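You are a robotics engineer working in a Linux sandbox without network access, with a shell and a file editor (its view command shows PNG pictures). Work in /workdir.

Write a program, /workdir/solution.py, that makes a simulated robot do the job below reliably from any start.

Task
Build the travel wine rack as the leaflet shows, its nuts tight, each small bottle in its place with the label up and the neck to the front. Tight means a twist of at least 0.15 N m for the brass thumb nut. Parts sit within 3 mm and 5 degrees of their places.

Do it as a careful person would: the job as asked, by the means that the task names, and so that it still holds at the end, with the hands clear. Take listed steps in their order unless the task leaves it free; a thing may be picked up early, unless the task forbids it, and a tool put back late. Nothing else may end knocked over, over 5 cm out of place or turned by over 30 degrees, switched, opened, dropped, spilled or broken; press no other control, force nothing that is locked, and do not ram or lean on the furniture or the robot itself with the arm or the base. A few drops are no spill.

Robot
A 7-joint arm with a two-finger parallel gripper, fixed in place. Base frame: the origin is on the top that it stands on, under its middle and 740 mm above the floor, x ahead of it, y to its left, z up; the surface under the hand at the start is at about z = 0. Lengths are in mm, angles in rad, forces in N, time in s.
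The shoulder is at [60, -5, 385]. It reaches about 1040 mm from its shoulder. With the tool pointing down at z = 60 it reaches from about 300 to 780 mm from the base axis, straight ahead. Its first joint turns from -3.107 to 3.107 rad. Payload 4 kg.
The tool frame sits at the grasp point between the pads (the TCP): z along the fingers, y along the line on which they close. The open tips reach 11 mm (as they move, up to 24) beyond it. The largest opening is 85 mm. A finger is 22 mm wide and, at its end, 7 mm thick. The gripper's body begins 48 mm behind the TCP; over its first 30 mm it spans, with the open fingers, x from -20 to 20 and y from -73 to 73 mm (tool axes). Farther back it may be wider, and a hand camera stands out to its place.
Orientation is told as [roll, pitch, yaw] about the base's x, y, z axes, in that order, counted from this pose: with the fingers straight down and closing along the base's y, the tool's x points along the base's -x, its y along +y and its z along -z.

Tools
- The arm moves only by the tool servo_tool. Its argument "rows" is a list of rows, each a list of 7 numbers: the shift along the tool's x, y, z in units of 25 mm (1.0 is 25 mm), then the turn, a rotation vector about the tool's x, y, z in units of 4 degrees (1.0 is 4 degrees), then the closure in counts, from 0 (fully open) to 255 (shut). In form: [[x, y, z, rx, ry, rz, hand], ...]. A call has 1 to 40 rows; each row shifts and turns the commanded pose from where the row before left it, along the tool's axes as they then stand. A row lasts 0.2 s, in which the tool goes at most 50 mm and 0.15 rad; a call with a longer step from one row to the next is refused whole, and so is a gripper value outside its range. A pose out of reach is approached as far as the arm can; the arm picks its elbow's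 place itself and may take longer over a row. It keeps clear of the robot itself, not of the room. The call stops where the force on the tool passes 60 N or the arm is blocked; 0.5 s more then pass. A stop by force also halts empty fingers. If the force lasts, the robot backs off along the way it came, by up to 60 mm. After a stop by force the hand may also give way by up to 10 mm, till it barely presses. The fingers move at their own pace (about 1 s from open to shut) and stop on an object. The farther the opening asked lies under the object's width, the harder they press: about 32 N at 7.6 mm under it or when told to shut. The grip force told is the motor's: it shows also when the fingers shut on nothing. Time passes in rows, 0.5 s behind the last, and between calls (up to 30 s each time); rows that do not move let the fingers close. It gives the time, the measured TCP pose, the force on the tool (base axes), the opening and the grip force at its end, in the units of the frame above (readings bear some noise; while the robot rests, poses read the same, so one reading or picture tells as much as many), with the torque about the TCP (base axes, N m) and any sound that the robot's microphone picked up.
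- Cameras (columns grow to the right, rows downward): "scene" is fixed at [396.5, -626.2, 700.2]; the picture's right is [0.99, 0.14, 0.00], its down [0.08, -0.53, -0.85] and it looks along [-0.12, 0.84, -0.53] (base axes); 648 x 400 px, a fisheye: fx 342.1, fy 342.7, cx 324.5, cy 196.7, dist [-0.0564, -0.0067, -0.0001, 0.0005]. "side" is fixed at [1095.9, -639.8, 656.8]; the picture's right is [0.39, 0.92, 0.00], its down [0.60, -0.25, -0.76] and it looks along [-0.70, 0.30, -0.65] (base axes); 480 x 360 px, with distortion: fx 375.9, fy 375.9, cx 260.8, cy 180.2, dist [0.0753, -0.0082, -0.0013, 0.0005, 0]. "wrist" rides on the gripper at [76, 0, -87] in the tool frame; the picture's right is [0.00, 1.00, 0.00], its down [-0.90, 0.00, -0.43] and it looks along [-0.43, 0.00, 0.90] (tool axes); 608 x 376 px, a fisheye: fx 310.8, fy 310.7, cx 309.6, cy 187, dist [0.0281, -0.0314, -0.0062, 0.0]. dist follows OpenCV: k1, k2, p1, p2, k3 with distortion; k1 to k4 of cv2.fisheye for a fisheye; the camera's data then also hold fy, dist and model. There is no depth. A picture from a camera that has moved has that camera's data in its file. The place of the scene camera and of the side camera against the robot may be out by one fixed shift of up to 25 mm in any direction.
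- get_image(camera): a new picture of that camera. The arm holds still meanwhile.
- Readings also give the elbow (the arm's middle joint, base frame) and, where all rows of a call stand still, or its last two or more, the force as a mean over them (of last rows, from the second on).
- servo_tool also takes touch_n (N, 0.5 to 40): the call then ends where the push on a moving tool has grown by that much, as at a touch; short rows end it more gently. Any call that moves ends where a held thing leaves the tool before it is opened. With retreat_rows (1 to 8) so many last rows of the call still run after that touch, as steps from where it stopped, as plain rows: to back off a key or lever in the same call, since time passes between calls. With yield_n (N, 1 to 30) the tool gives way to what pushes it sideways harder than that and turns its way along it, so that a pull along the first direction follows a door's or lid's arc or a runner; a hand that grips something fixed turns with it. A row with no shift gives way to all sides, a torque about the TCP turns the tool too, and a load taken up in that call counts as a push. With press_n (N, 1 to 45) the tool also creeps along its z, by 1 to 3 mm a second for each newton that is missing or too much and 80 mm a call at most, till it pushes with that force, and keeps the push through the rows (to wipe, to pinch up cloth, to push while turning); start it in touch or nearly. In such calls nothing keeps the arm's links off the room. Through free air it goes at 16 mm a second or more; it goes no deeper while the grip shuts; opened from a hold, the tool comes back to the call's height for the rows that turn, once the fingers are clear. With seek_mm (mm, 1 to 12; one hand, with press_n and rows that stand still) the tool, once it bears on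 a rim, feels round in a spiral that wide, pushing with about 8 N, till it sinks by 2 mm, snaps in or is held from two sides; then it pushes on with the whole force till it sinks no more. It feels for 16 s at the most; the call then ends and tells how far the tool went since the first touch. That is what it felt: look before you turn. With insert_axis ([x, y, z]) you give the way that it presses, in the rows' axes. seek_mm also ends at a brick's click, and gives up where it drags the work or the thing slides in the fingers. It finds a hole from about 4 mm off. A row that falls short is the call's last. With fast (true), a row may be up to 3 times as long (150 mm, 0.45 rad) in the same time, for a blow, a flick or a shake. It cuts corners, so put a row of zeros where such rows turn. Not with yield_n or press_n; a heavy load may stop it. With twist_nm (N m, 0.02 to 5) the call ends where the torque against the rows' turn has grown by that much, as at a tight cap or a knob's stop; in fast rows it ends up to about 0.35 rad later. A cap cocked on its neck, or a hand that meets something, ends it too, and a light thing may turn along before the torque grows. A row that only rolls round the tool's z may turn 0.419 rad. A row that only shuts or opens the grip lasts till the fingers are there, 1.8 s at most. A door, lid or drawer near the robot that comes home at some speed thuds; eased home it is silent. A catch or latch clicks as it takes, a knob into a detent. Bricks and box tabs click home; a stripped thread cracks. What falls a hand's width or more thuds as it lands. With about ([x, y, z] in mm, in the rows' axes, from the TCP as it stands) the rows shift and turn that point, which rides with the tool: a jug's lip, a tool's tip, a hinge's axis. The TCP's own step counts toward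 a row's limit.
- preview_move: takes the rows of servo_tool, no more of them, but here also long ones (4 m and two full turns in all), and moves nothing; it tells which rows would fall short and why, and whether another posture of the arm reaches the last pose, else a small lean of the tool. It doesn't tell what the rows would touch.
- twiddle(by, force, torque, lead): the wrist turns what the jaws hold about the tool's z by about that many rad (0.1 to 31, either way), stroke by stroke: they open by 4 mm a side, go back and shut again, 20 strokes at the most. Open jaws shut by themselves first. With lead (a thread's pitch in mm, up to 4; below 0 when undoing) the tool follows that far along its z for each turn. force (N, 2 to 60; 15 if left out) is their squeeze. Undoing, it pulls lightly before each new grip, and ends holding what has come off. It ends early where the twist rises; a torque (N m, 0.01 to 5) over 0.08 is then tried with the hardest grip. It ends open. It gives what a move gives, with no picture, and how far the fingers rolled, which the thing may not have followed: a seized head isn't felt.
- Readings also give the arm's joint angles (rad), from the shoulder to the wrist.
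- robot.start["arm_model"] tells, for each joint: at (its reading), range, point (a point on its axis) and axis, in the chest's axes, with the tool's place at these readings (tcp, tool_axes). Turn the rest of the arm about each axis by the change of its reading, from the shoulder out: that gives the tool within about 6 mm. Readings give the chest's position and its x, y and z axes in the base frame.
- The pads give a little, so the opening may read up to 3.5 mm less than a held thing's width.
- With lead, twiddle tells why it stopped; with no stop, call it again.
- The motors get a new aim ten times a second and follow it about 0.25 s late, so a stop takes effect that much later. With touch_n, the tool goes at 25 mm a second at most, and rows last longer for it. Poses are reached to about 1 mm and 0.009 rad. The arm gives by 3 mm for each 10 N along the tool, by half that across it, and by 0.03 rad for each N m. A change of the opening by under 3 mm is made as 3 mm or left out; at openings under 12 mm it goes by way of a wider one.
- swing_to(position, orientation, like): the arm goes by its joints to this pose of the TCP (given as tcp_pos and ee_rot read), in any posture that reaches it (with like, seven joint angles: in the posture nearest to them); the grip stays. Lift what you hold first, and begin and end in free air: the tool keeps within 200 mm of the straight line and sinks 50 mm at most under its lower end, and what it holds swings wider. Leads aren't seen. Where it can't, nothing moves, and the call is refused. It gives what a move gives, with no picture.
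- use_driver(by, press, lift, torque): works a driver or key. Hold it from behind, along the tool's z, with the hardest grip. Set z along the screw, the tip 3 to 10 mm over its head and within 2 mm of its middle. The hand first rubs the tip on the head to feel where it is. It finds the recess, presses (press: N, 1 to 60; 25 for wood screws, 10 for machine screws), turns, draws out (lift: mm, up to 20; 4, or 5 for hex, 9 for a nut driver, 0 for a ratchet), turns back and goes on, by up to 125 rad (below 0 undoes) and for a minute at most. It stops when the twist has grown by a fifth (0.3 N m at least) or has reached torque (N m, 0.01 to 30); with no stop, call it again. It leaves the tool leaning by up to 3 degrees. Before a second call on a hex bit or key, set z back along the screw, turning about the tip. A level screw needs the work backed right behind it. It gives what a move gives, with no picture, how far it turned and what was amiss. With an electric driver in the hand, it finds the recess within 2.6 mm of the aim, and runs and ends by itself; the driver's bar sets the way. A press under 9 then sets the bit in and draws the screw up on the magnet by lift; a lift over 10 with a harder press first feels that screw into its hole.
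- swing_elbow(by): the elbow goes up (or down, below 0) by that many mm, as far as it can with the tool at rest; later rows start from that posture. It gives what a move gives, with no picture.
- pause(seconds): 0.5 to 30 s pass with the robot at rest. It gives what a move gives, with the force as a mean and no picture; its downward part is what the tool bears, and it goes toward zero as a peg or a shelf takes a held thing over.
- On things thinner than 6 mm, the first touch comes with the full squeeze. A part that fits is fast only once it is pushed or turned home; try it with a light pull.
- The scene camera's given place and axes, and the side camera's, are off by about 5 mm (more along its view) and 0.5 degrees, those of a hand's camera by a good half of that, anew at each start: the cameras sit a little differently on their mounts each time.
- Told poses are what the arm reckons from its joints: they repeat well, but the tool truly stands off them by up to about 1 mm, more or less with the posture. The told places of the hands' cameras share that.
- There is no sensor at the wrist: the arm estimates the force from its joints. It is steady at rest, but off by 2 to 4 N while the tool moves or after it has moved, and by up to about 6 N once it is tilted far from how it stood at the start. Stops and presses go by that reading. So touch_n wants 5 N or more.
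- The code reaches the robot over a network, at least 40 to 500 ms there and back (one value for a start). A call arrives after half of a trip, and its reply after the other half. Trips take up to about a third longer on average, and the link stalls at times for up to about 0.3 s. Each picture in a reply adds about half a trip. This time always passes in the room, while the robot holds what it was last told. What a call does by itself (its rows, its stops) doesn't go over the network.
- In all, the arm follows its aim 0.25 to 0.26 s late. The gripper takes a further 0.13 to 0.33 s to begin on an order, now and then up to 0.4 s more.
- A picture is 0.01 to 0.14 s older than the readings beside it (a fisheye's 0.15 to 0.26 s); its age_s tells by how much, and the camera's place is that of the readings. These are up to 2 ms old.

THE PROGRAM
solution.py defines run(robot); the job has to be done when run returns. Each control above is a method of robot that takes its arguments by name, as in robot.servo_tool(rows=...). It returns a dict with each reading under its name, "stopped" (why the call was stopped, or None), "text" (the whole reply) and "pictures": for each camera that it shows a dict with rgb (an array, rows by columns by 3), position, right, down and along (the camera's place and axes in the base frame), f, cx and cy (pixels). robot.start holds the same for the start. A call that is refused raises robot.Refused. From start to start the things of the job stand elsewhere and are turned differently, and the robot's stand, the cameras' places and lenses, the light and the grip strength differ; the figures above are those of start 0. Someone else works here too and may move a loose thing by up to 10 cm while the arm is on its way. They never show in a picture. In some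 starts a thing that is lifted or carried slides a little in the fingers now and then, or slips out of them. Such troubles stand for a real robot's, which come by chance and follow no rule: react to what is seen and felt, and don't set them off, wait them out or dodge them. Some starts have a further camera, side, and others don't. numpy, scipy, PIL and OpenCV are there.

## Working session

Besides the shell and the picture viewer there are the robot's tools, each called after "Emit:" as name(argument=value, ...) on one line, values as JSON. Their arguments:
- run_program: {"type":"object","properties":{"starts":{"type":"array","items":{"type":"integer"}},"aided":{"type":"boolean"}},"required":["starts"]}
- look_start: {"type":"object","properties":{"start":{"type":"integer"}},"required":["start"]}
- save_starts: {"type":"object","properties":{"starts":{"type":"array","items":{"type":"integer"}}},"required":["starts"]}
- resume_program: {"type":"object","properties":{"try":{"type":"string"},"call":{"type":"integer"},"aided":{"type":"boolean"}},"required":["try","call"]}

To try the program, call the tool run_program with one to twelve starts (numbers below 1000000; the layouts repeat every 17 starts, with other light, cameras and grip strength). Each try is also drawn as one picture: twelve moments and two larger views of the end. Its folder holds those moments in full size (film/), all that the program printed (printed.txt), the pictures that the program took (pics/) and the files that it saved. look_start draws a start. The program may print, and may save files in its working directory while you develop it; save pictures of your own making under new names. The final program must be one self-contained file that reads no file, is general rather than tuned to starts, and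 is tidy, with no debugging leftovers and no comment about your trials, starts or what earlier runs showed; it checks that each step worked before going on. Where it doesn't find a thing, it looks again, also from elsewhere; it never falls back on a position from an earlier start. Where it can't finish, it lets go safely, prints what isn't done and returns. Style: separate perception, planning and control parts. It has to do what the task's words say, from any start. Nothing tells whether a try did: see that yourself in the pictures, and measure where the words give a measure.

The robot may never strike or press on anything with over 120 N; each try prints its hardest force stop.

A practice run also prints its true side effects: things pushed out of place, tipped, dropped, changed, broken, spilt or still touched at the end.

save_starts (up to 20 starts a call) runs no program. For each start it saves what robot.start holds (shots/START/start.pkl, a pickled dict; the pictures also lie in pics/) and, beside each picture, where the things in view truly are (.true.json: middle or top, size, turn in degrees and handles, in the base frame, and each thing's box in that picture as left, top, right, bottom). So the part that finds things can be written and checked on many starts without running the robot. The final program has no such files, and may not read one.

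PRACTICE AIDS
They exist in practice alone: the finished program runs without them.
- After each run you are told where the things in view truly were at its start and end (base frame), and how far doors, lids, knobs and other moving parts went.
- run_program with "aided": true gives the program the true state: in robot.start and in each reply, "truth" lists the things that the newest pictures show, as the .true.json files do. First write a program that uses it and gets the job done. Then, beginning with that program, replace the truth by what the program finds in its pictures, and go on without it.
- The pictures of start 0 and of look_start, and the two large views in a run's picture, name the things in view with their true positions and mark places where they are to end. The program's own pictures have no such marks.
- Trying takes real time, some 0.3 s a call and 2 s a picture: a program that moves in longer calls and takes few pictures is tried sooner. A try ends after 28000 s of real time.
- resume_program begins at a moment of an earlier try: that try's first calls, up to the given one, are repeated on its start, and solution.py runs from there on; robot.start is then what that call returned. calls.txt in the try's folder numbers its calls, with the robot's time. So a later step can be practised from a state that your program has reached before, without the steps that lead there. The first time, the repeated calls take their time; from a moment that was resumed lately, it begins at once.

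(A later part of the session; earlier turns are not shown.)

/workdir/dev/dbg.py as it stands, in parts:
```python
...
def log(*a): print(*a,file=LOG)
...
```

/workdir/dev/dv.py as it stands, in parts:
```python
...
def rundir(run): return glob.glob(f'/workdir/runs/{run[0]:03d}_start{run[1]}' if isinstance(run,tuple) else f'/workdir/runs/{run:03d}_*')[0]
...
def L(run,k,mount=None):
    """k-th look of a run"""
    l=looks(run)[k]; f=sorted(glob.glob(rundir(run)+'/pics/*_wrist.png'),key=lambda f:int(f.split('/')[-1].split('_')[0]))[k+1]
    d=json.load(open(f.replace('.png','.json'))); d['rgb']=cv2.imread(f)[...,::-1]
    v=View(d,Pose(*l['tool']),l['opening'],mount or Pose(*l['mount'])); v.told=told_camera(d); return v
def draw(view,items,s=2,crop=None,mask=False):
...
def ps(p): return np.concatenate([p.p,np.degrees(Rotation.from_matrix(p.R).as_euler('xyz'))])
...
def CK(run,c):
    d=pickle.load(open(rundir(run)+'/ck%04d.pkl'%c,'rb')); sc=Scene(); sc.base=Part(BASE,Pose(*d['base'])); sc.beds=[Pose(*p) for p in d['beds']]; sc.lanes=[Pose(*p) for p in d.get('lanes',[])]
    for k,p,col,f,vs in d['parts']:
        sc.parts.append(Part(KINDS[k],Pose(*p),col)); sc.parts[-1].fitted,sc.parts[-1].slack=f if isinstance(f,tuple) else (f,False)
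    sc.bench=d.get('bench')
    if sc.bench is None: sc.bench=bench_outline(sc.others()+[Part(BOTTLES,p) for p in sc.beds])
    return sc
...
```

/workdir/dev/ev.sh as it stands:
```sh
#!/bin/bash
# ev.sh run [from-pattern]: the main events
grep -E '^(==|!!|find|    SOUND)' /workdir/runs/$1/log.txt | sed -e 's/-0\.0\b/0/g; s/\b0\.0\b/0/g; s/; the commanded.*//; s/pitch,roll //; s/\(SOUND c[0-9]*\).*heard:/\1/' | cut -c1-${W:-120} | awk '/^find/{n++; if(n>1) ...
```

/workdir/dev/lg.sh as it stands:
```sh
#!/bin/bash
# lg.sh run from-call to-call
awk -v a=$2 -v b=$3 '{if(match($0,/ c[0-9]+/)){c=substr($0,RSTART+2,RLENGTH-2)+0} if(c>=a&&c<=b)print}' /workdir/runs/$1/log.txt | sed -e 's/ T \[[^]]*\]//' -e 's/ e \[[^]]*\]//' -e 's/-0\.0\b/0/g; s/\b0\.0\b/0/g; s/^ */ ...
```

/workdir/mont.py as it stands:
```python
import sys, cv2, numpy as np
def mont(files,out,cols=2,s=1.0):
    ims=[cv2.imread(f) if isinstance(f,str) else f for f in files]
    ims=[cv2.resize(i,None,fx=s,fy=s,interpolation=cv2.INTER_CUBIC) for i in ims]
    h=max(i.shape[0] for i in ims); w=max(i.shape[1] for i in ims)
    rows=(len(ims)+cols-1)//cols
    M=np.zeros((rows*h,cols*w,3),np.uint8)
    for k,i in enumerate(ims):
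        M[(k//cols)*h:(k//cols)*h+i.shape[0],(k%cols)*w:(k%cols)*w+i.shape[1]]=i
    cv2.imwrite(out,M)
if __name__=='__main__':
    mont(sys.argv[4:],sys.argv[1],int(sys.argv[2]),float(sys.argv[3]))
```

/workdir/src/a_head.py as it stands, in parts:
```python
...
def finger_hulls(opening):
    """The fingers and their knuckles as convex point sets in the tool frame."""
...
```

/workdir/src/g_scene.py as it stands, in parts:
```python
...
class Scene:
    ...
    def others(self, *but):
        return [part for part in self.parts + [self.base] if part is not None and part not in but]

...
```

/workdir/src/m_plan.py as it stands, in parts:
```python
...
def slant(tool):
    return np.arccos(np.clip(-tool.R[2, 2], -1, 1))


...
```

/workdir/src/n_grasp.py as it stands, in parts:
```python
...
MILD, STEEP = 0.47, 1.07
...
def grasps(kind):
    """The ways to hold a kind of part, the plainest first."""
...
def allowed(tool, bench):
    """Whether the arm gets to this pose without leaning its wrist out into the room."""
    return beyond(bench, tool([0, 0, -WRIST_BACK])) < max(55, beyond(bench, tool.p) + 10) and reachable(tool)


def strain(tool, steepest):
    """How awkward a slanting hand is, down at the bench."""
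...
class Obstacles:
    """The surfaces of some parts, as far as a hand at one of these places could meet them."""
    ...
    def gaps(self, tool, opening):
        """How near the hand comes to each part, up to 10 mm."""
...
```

View /workdir/runs/027_start201/film.png

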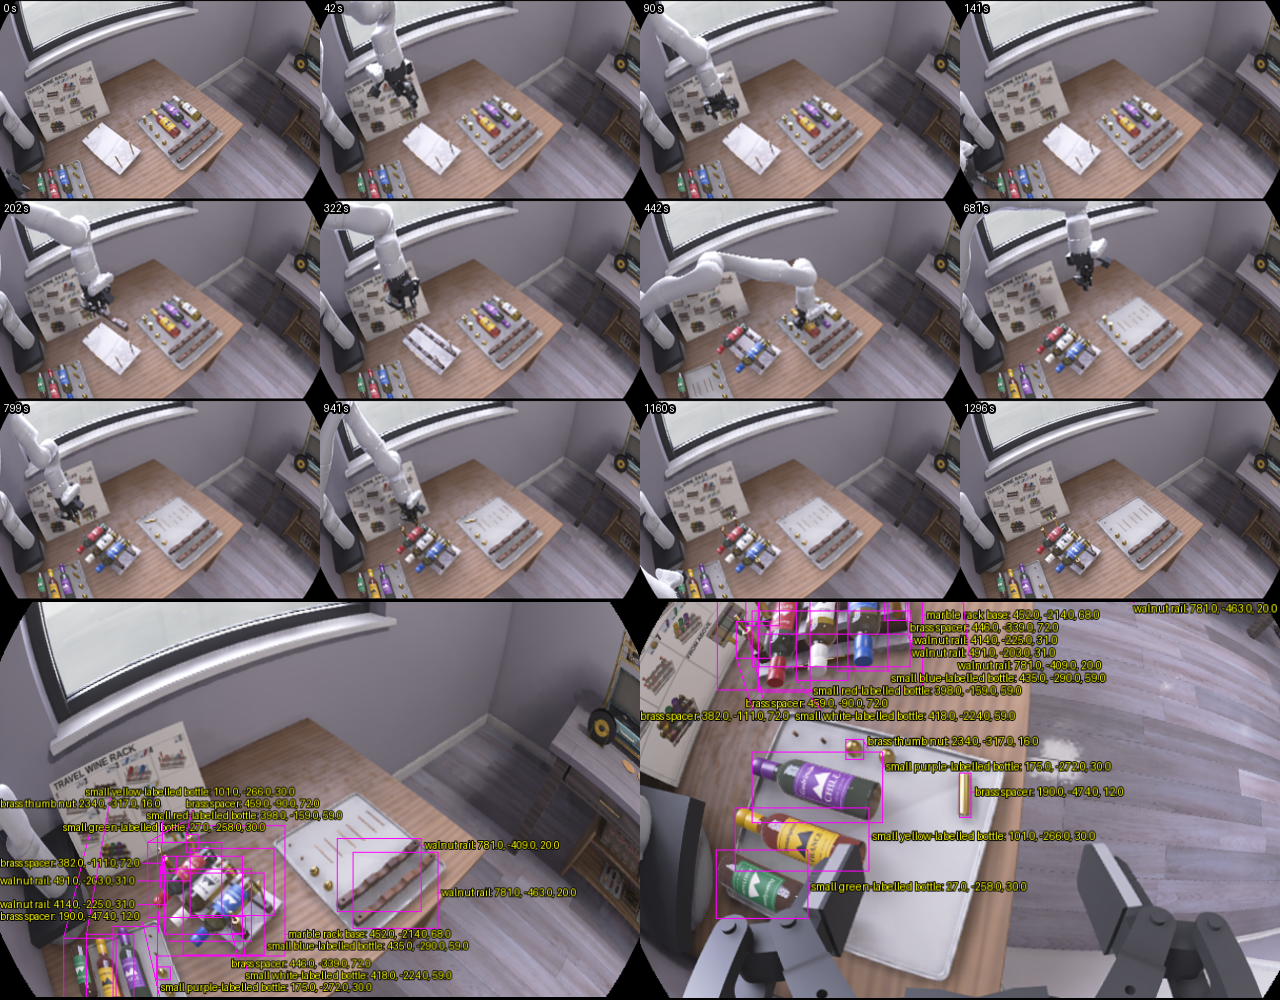

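```bash
cd /workdir; ls runs/027_start206/*.pkl | tail -4; cat > /tmp/a.py <<'E'
exec(open('/workdir/dev/dv.py').read())
run=(27,206); sc=CK(run,733) if glob.glob(rundir(run)+'/ck0733.pkl') else None
p=[q for q in sc.parts if q.fallen][0]; print(ps(p.pose))
ims=[draw(L(run,k),[(p.kind.outline,p.pose)],3,crop=300) for k in (124,125,126,127)]
top=np.hstack(ims)
ims=[cv2.resize(L(run,k).rgb[...,::-1],(600,371)) for k in (124,126)]
cv2.imwrite('/workdir/v/m.png',np.vstack([top,np.hstack(ims)]))
for q in sc.parts:
    if not q.fitted: print(q,ps(q.pose))
kind=p.kind; here=Obstacles(sc.others(p),[p.pose],3.)
n=0
for g in grasps(kind):
    t=p.pose@g.tool
    print('%.0f'%np.degrees(slant(t)),g.width,'%.2f'%strain(t,MILD),allowed(t,sc.bench),'%.1f'%here.gaps(t,g.opening).min(),'low %.1f'%t(np.vstack(finger_hulls(g.opening)[::2]))[:,2].min()) if slant(t)<.6 else 0
E
OMP_NUM_THREADS=1 python3 /tmp/a.py
```

```text
runs/027_start206/ck0748.pkl
runs/027_start206/ck0760.pkl
runs/027_start206/ck0772.pkl
runs/027_start206/ck0784.pkl
[ 599.53 -361.99   16.23   -0.     48.42 -112.22]
green bottle [ -83.54 -278.04   29.5    -0.     -0.    -91.02]
yellow bottle [ 637.26 -270.55   29.5     0.     -0.     90.34]
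purple bottle [ 709.34 -273.33   29.5    -0.      0.    -90.13]
fallen nut [ 599.53 -361.99   16.23   -0.     48.42 -112.22]
33 21.0 inf True -4.2 low 5.6
33 21.0 inf True -4.2 low 5.6
28 21.0 inf True -4.2 low 7.3
28 21.0 inf True -4.2 low 7.3
23 21.0 0.17 True -4.2 low 9.1
23 21.0 0.17 True -4.2 low 9.1
```

View /workdir/v/m.png

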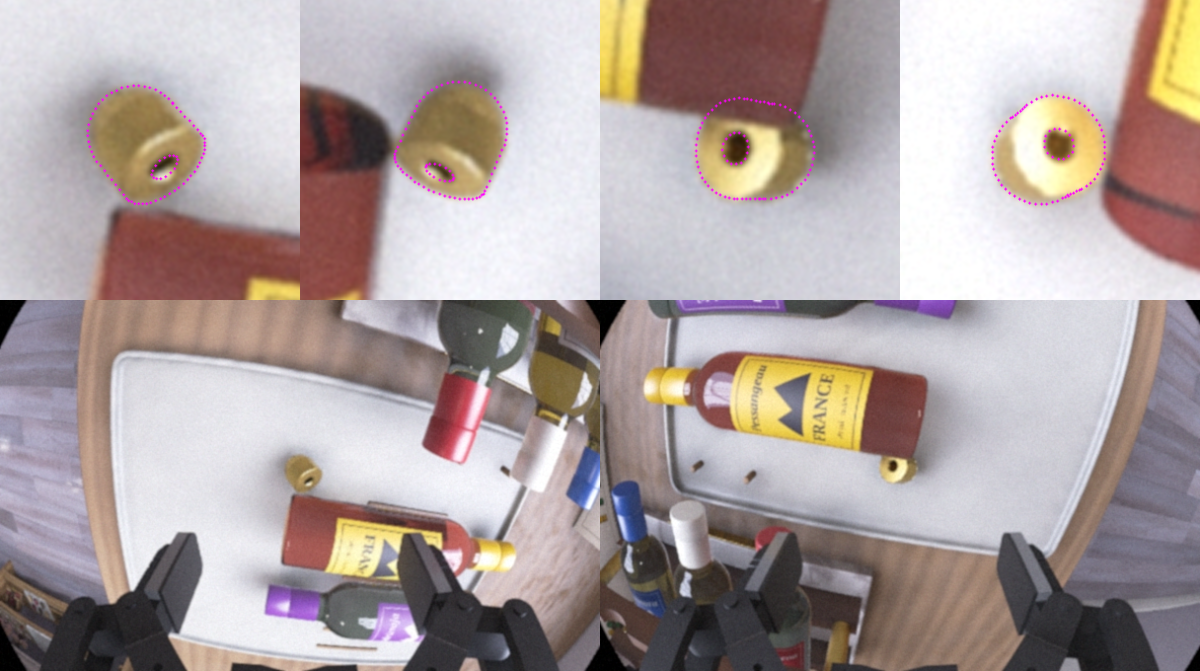

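```bash
cd /workdir; cat > /tmp/a.py <<'E'
import glob,re
for f in sorted(glob.glob('/workdir/runs/01[68]*/log.txt')+glob.glob('/workdir/runs/02[07]*/log.txt')):
    last='';o=[]
    for l in open(f):
        if l.startswith('== TAKE'): last=' '.join(l[8:].split('[')[0].split())
        if l.startswith('!!') and ('left the tool' in l or 'slipped' in l): o.append(last+('/out' if 'left' in l else '/slid'))
    if o: print(f.split('/')[-2],o)
E
python3 /tmp/a.py; for s in 203 204 209 210; do echo "--- $s"; W=150 dev/ev.sh 027_start$s '!!' | grep -A2 '!!' | head -24; done
```

```text
016_start106 ['nut/out']
016_start110 ['nut/out']
016_start111 ['spacer/out', 'rail/out']
016_start112 ['nut/out']
018_start129 ['nut/out']
020_start127 ['nut/out']
020_start130 ['rail/out', 'spacer/out']
020_start134 ['rail/slid', 'rail/slid']
020_start135 ['spacer/out']
020_start146 ['spacer/out']
027_start201 ['spacer/out', 'spacer/slid']
027_start203 ['spacer/slid', 'spacer/slid', 'nut/out']
027_start204 ['nut/out']
027_start206 ['nut/out', 'nut/out']
--- 203
!! MISHAP c315 a part is not in its place
== INSPECT c315
== TAKE white bottle [372.8 -245.9 58.0 0.3 0.1 -165.0] to [0 -37.0 58.5 0 0 -90.0] [0 0] c325
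--
!! MISHAP c381 the spacer has slipped
!! MISHAP c384 the spacer has slipped
find L92 [618 -203 5] missing  | 
== TAKE spacer [619.1 -203.3 5.0 0 0 165.0] to [-118.0 -40.0 46.0 0 0 -165.0] [0 0] c400
--
!! MISHAP c695 the nut is not where it was
find L153 [618 -353 5] missing  | 
== TAKE nut [624.5 -276.0 5.0 0 0 90.0] to [-118.0 40.0 128.0 0 0 180.0] [0 0] c709
--
!! MISHAP c788 stopped in row 4: the held thing left the tool
find L173 [212 -360 71] missing  | 
== TAKE nut [212.8 -361.8 5.0 0 0 -180.0] to [118.0 -40.0 128.0 0 0 180.0] [0 0] c800
--- 204
!! MISHAP c633 the nut is not where it was
find L135 [152 -367 5] missing  | 
== TAKE nut [74.6 -391.0 5.0 0 0 75.0] to [118.0 -40.0 128.0 0 0 0] [0 0] c645
--
!! MISHAP c797 stopped in row 4: the held thing left the tool
find L164 [152 -316 72] missing  | 
== TAKE nut [148.3 -297.3 5.0 0 0 -150.0] to [118.0 40.0 128.0 0 0 0] [0 0] c809
--- 209
!! MISHAP c620 the nut is not where it was
find L136 [670 -352 5] missing  | 
== TAKE nut [239.2 -367.1 5.0 0 0 180.0] to [-118.0 40.0 128.0 0 0 180.0] [0 0] c631
--- 210
!! MISHAP c275 a part is not in its place
== INSPECT c275
== TAKE white bottle [349.3 -229.1 58.4 -0.7 0.1 -164.8] to [0 -37.0 58.5 0 0 -90.0] [0 0] c285
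--
!! MISHAP c905 a nut does not get tight
== INSPECT c907
== TIGHTEN [390.4 -95.3 128.8] lean 0.00 20 c919
```

```bash
cd /workdir; W=170 dev/lg.sh 027_start203 365 400 | sed 's/ el[0-9]* J.*\] [-0-9.]* / /' | grep -v '^L.* fallen' | head -24; echo; W=170 dev/lg.sh 027_start201 432 446| sed 's/ el[0-9]* J.*\] [-0-9.]* / /' | head -14; echo; grep -n "TIGHTEN" runs/027_start210/log.txt; W=200 dev/lg.sh 027_start210 690 945 | sed 's/ el[0-9]* J.*\] [-0-9.]* / /' | grep -E 'twiddle|stroke|==|!!' | tail -42
```

```text
== TAKE spacer [618.8 -201.3 5.0 0 0 165.0] to [-118.0 -40.0 46.0 0 0 -165.0] pitch,roll [0 0] c366
L87  spacer [-0.2 1.0 0 0 0 0] q1.00 bore1.0 flank1.0 foot1.0 top1.0
L88  spacer [0.4 0.5 0.1 0 0 0] q1.00 bore1.0 flank1.0 foot1.0 top1.0
>to c374 t692 [617.6 -202.7 55.8] F [2.0 1.8 1.3] w 24.8 g0 
land2 c377 t697 [618.3 -202.6 56.9] F [2.1 1.8 0.2] w 24.8 g0 
L89  spacer [0.1 -0.1 0.4 0 0 0] q0.90 bore0.6 flank0.9 foot1.0 top0.9
grip0 c379 t699 [618.2 -202.6 56.8] F [2.1 2.0 0.2] w 14.4 g22 
L90 HELD spacer [0 0.6 0.7 0 0 0] q0.47 bore0.4 foot0.2 top1.0
L90 HELD spacer [0 0.6 0.7 0 0 0] q0.44 bore0.4 foot0.1 top1.0
!! MISHAP c381 the spacer has slipped
L91 HELD spacer [0 0.5 0.7 0 0 0] q0.43 bore0.4 foot0.1 top1.0
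L91 HELD spacer [0 0.5 0.7 0 0 0] q0.43 bore0.4 foot0.1 top1.0
!! MISHAP c384 the spacer has slipped
>to c385 t712 [618.4 -202.9 56.9] F [0.7 2.3 0.7] w 14.0 g23 r 33: touch
z 5.5
grip25 c386 t714 [618.5 -202.9 56.9] F [0.8 2.1 0.7] w 25.2 g0 
L95  yellow bottle [2.5 1.5 3.2 0 0 1.5] q0.89 body1.0 cap1.0 collar1.0 crown0.5 heel0.1 label01.0 label11.0 seam0.8
L95  spacer [-1.4 -0.3 2.0 0 0 0] q0.98 bore0.9 flank1.0 foot1.0 top1.0
L95  spacer [-1.0 -0.8 2.3 0 0 0] q0.98 bore1.0 flank0.9 foot1.0 top1.0
L95  nut [0.4 3.4 0.8 0 0 0] q1.00 dome1.0 flank1.0 foot1.0
L95  nut [2.3 3.4 1.1 0 0 0] q1.00 dome1.0 flank1.0 foot1.0
find L92 [618 -203 5] missing  | 
== TAKE spacer [619.1 -203.3 5.0 0 0 165.0] to [-118.0 -40.0 46.0 0 0 -165.0] pitch,roll [0 0] c400

>to c432 t823 [241.8 -266.9 55.9] F [0.2 -0.5 2.5] w 25.2 g0 
land3 c436 t830 [241.0 -266.9 56.2] F [0.7 -0.1 0.8] w 25.2 g0 
L101  spacer [-0.1 0 0.2 0 0 0] q0.91 bore0.5 flank0.9 foot1.0 top1.0
grip0 c438 t832 [241.0 -266.9 56.2] F [0.6 -0.1 0.7] w 14.8 g21 
L102 HELD spacer [0 0.1 -0.2 0 0.2 0] q0.91 bore0.6 foot1.0 top1.0
L103 HELD spacer [0 0 0.4 0 0 0] q0.49 bore0.5 foot0.1 top1.0
L103 HELD spacer [0 0 0.4 0 0 0] q0.49 bore0.5 foot0.1 top1.0
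!! MISHAP c443 the spacer has slipped
L104 HELD spacer [0 0.1 -0.1 0 0.2 0] q0.90 bore0.6 foot1.0 top1.0

371:== TIGHTEN [312.7 -116.8 133.8] lean 0.00 20 c561
407:== TIGHTEN [389.7 -95.9 134.3] lean 0.00 20 c630
493:== TIGHTEN [390.4 -95.3 128.8] lean 0.00 20 c919
526:== TIGHTEN [374.9 -344.0 134.1] lean 0.00 20 c982
563:== TIGHTEN [452.2 -323.0 133.6] lean 0.00 20 c1053
stroke c691 t1525 z128.2 False 22.0/-0.16 21.3/0.05 21.3/0.17 22.0/0.12 20.9/-0.04
stroke c703 t1540 z128.2 False 22.0/0.03 21.3/-0.04 21.3/0.37 22.0/0.11 20.9/-0.11
stroke c715 t1555 z128.1 False 22.0/0.01 21.3/0.05 21.3/0.46 22.0/0.07 20.9/-0.20
stroke c728 t1572 z128.1 False 22.0/-0.13 21.3/0.09 21.3/0.11 22.0/-0.02 20.9/-0.20
stroke c739 t1586 z128.1 False 22.0/0.00 21.3/-0.02 21.3/0.21 22.0/0.07 20.9/0.01
stroke c751 t1600 z128.1 False 22.0/0.01 21.3/-0.11 21.3/0.26 22.0/-0.01 20.9/-0.08
stroke c766 t1622 z128.1 False 22.0/-0.20 21.3/-0.05 21.3/0.17 22.0/0.08 20.9/-0.09
stroke c780 t1640 z128.1 False 22.0/0.04 21.3/-0.04 21.3/0.22 22.0/0.11 21.3/-0.04
stroke c791 t1654 z128.2 False 22.0/0.04 21.3/0.02 21.3/0.32 22.0/0.16 21.3/-0.27
stroke c802 t1667 z128.1 False 22.0/-0.12 21.3/-0.08 21.3/0.18 22.0/-0.02 21.3/-0.06
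stroke c813 t1680 z128.1 False 22.0/-0.02 21.3/0.02 21.3/0.12 22.0/0.03 21.3/-0.15
stroke c824 t1693 z128.1 False 22.0/0.09 21.3/-0.07 21.3/0.24 22.0/0.12 21.3/-0.04
stroke c835 t1706 z128.1 False 22.0/0.06 21.3/-0.02 21.3/0.28 22.0/0.06 21.3/-0.21
stroke c846 t1720 z128.1 False 22.0/0.08 21.3/-0.11 21.3/0.29 22.0/0.06 21.3/0.03
stroke c857 t1732 z128.1 False 22.0/0.11 21.3/-0.03 21.3/0.15 22.0/0.05 21.3/-0.17
stroke c868 t1746 z128.1 False 22.0/0.06 21.3/-0.01 21.3/0.27 22.0/0.19 21.3/0.03
stroke c881 t1763 z128.0 False 22.0/0.09 21.3/0.08 21.3/0.24 22.0/0.11 21.3/-0.05
stroke c892 t1776 z128.1 False 22.0/-0.05 21.3/0.03 21.3/0.15 22.0/0.04 21.3/-0.16
stroke c903 t1789 z128.1 False 22.0/-0.18 21.3/-0.08 21.3/0.23 22.0/0.10 21.3/-0.14
!! MISHAP c905 a nut does not get tight
== INSPECT c907
== TIGHTEN [390.4 -95.3 128.8] lean 0.00 20 c919
twiddle 0 c931 t1847 [389.8 -95.9 155.1] F [-2.3 2.4 -0.7] w 31.9 g0 the twist at the wrist rose to the torque asked for
stroke c942 t1862 z128.7 True 22.0/-0.14 21.7/0.00 20.9/0.17 22.0/0.01
```

```bash
cd /workdir; cp -r src /tmp/src_027; cat > /tmp/a.py <<'E'
import glob,re,collections,numpy as np
C=collections.Counter(); T=[]
for f in sorted(glob.glob('/workdir/runs/02[07]*/log.txt')):
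    for l in open(f):
        m=re.match(r'\s+stroke c\d+ t\d+ z(\S+) (\w+) (.*)',l)
        if m:
            w=[float(x.split('/')[0]) for x in m[3].split()]; t=[float(x.split('/')[1]) for x in m[3].split()]
            rise=max(b-min(w[:i+1]) for i,b in enumerate(w))
            C[('free' if float(m[1])>129.3 else 'low',round(rise,1))]+=1
            if m[2]=='True': T.append(max(t))
print(sorted(C.items())); print(np.percentile(T,[0,5,25,50,75]))
E
python3 /tmp/a.py; grep -h stroke runs/027_start208/log.txt | sed -n '12,24p' | cut -c1-150
```

```text
[(('free', 0.0), 71), (('low', 0.0), 24), (('low', 0.3), 1), (('low', 0.5), 1), (('low', 0.7), 45), (('low', 0.8), 27), (('low', 0.9), 3), (('low', 1.0), 9), (('low', 1.1), 17), (('low', 1.2), 10), (('low', 1.3), 6), (('low', 1.4), 1), (('low', 1.5), 1), (('low', 1.6), 1)]
[-0.19    0.04    0.1675  0.27    0.43  ]
   stroke c687 t1260 z129.6 False 22.1/-0.08 22.1/-0.03 22.1/-0.13 22.1/0.05 22.1/-0.06 22.1/-0.06 22.1/-0.19 22.1/-0.23 22.1/-0.25 22.1/-0.12
   stroke c703 t1283 z129.2 False 22.1/-0.09 22.1/-0.09 22.1/-0.02 22.1/0.01 22.1/0.04 22.1/-0.15 22.1/0.08 22.1/0.03 22.1/0.03 22.1/0.00
   stroke c720 t1308 z128.7 False 21.1/0.01 21.1/0.06 21.1/0.00 21.1/0.08 21.1/-0.01 21.1/0.02 21.1/-0.10 21.1/-0.10 21.1/-0.20 21.1/-0.09
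   stroke c738 t1334 z128.4 False 20.9/-0.01 20.9/-0.15 20.9/-0.12 20.9/-0.11 20.9/0.09 20.9/-0.06 20.9/-0.20 20.9/-0.07 20.9/-0.13 20.9/0.03
   stroke c749 t1350 z128.3 True 21.6/-0.02 20.9/0.02 20.9/0.20 21.6/0.31
   stroke c757 t1360 z128.2 True 21.1/0.01 22.1/-0.02
   stroke c811 t1448 z133.8 False 21.1/0.09 21.1/0.04 20.9/-0.05 20.9/-0.07 20.9/-0.08 20.9/-0.13 20.9/-0.13 20.9/-0.15 20.9/-0.11
   stroke c828 t1473 z133.4 False 21.1/-0.08 21.1/-0.06 21.1/-0.11 21.1/-0.10 21.1/-0.14 21.1/-0.10 21.1/0.03 21.1/-0.14 21.1/-0.04
   stroke c844 t1497 z133.1 False 21.6/0.07 21.6/0.03 21.6/0.07 21.6/-0.04 21.6/-0.07 21.6/-0.09 21.6/-0.05 21.6/-0.11 21.6/-0.09
   stroke c862 t1525 z132.8 False 22.1/0.13 22.1/0.13 22.1/-0.03 22.1/0.03 22.1/-0.03 22.1/-0.07 22.1/0.00 22.1/0.15 22.1/0.04
   stroke c881 t1555 z132.4 False 22.1/0.02 22.1/-0.03 22.1/0.05 22.1/-0.02 22.1/-0.04 22.1/0.07 22.1/-0.13 22.1/-0.19 22.1/0.08
   stroke c898 t1580 z132.1 False 21.6/0.01 21.6/0.01 21.6/-0.04 21.6/-0.02 21.6/-0.05 21.6/-0.11 21.6/0.00 21.6/-0.12 21.6/-0.08
   stroke c914 t1603 z131.9 False 21.1/-0.06 20.9/0.04 20.9/0.05 20.9/-0.03 20.9/0.09 20.9/0.11 20.9/0.13 20.9/0.00 20.9/0.12
```

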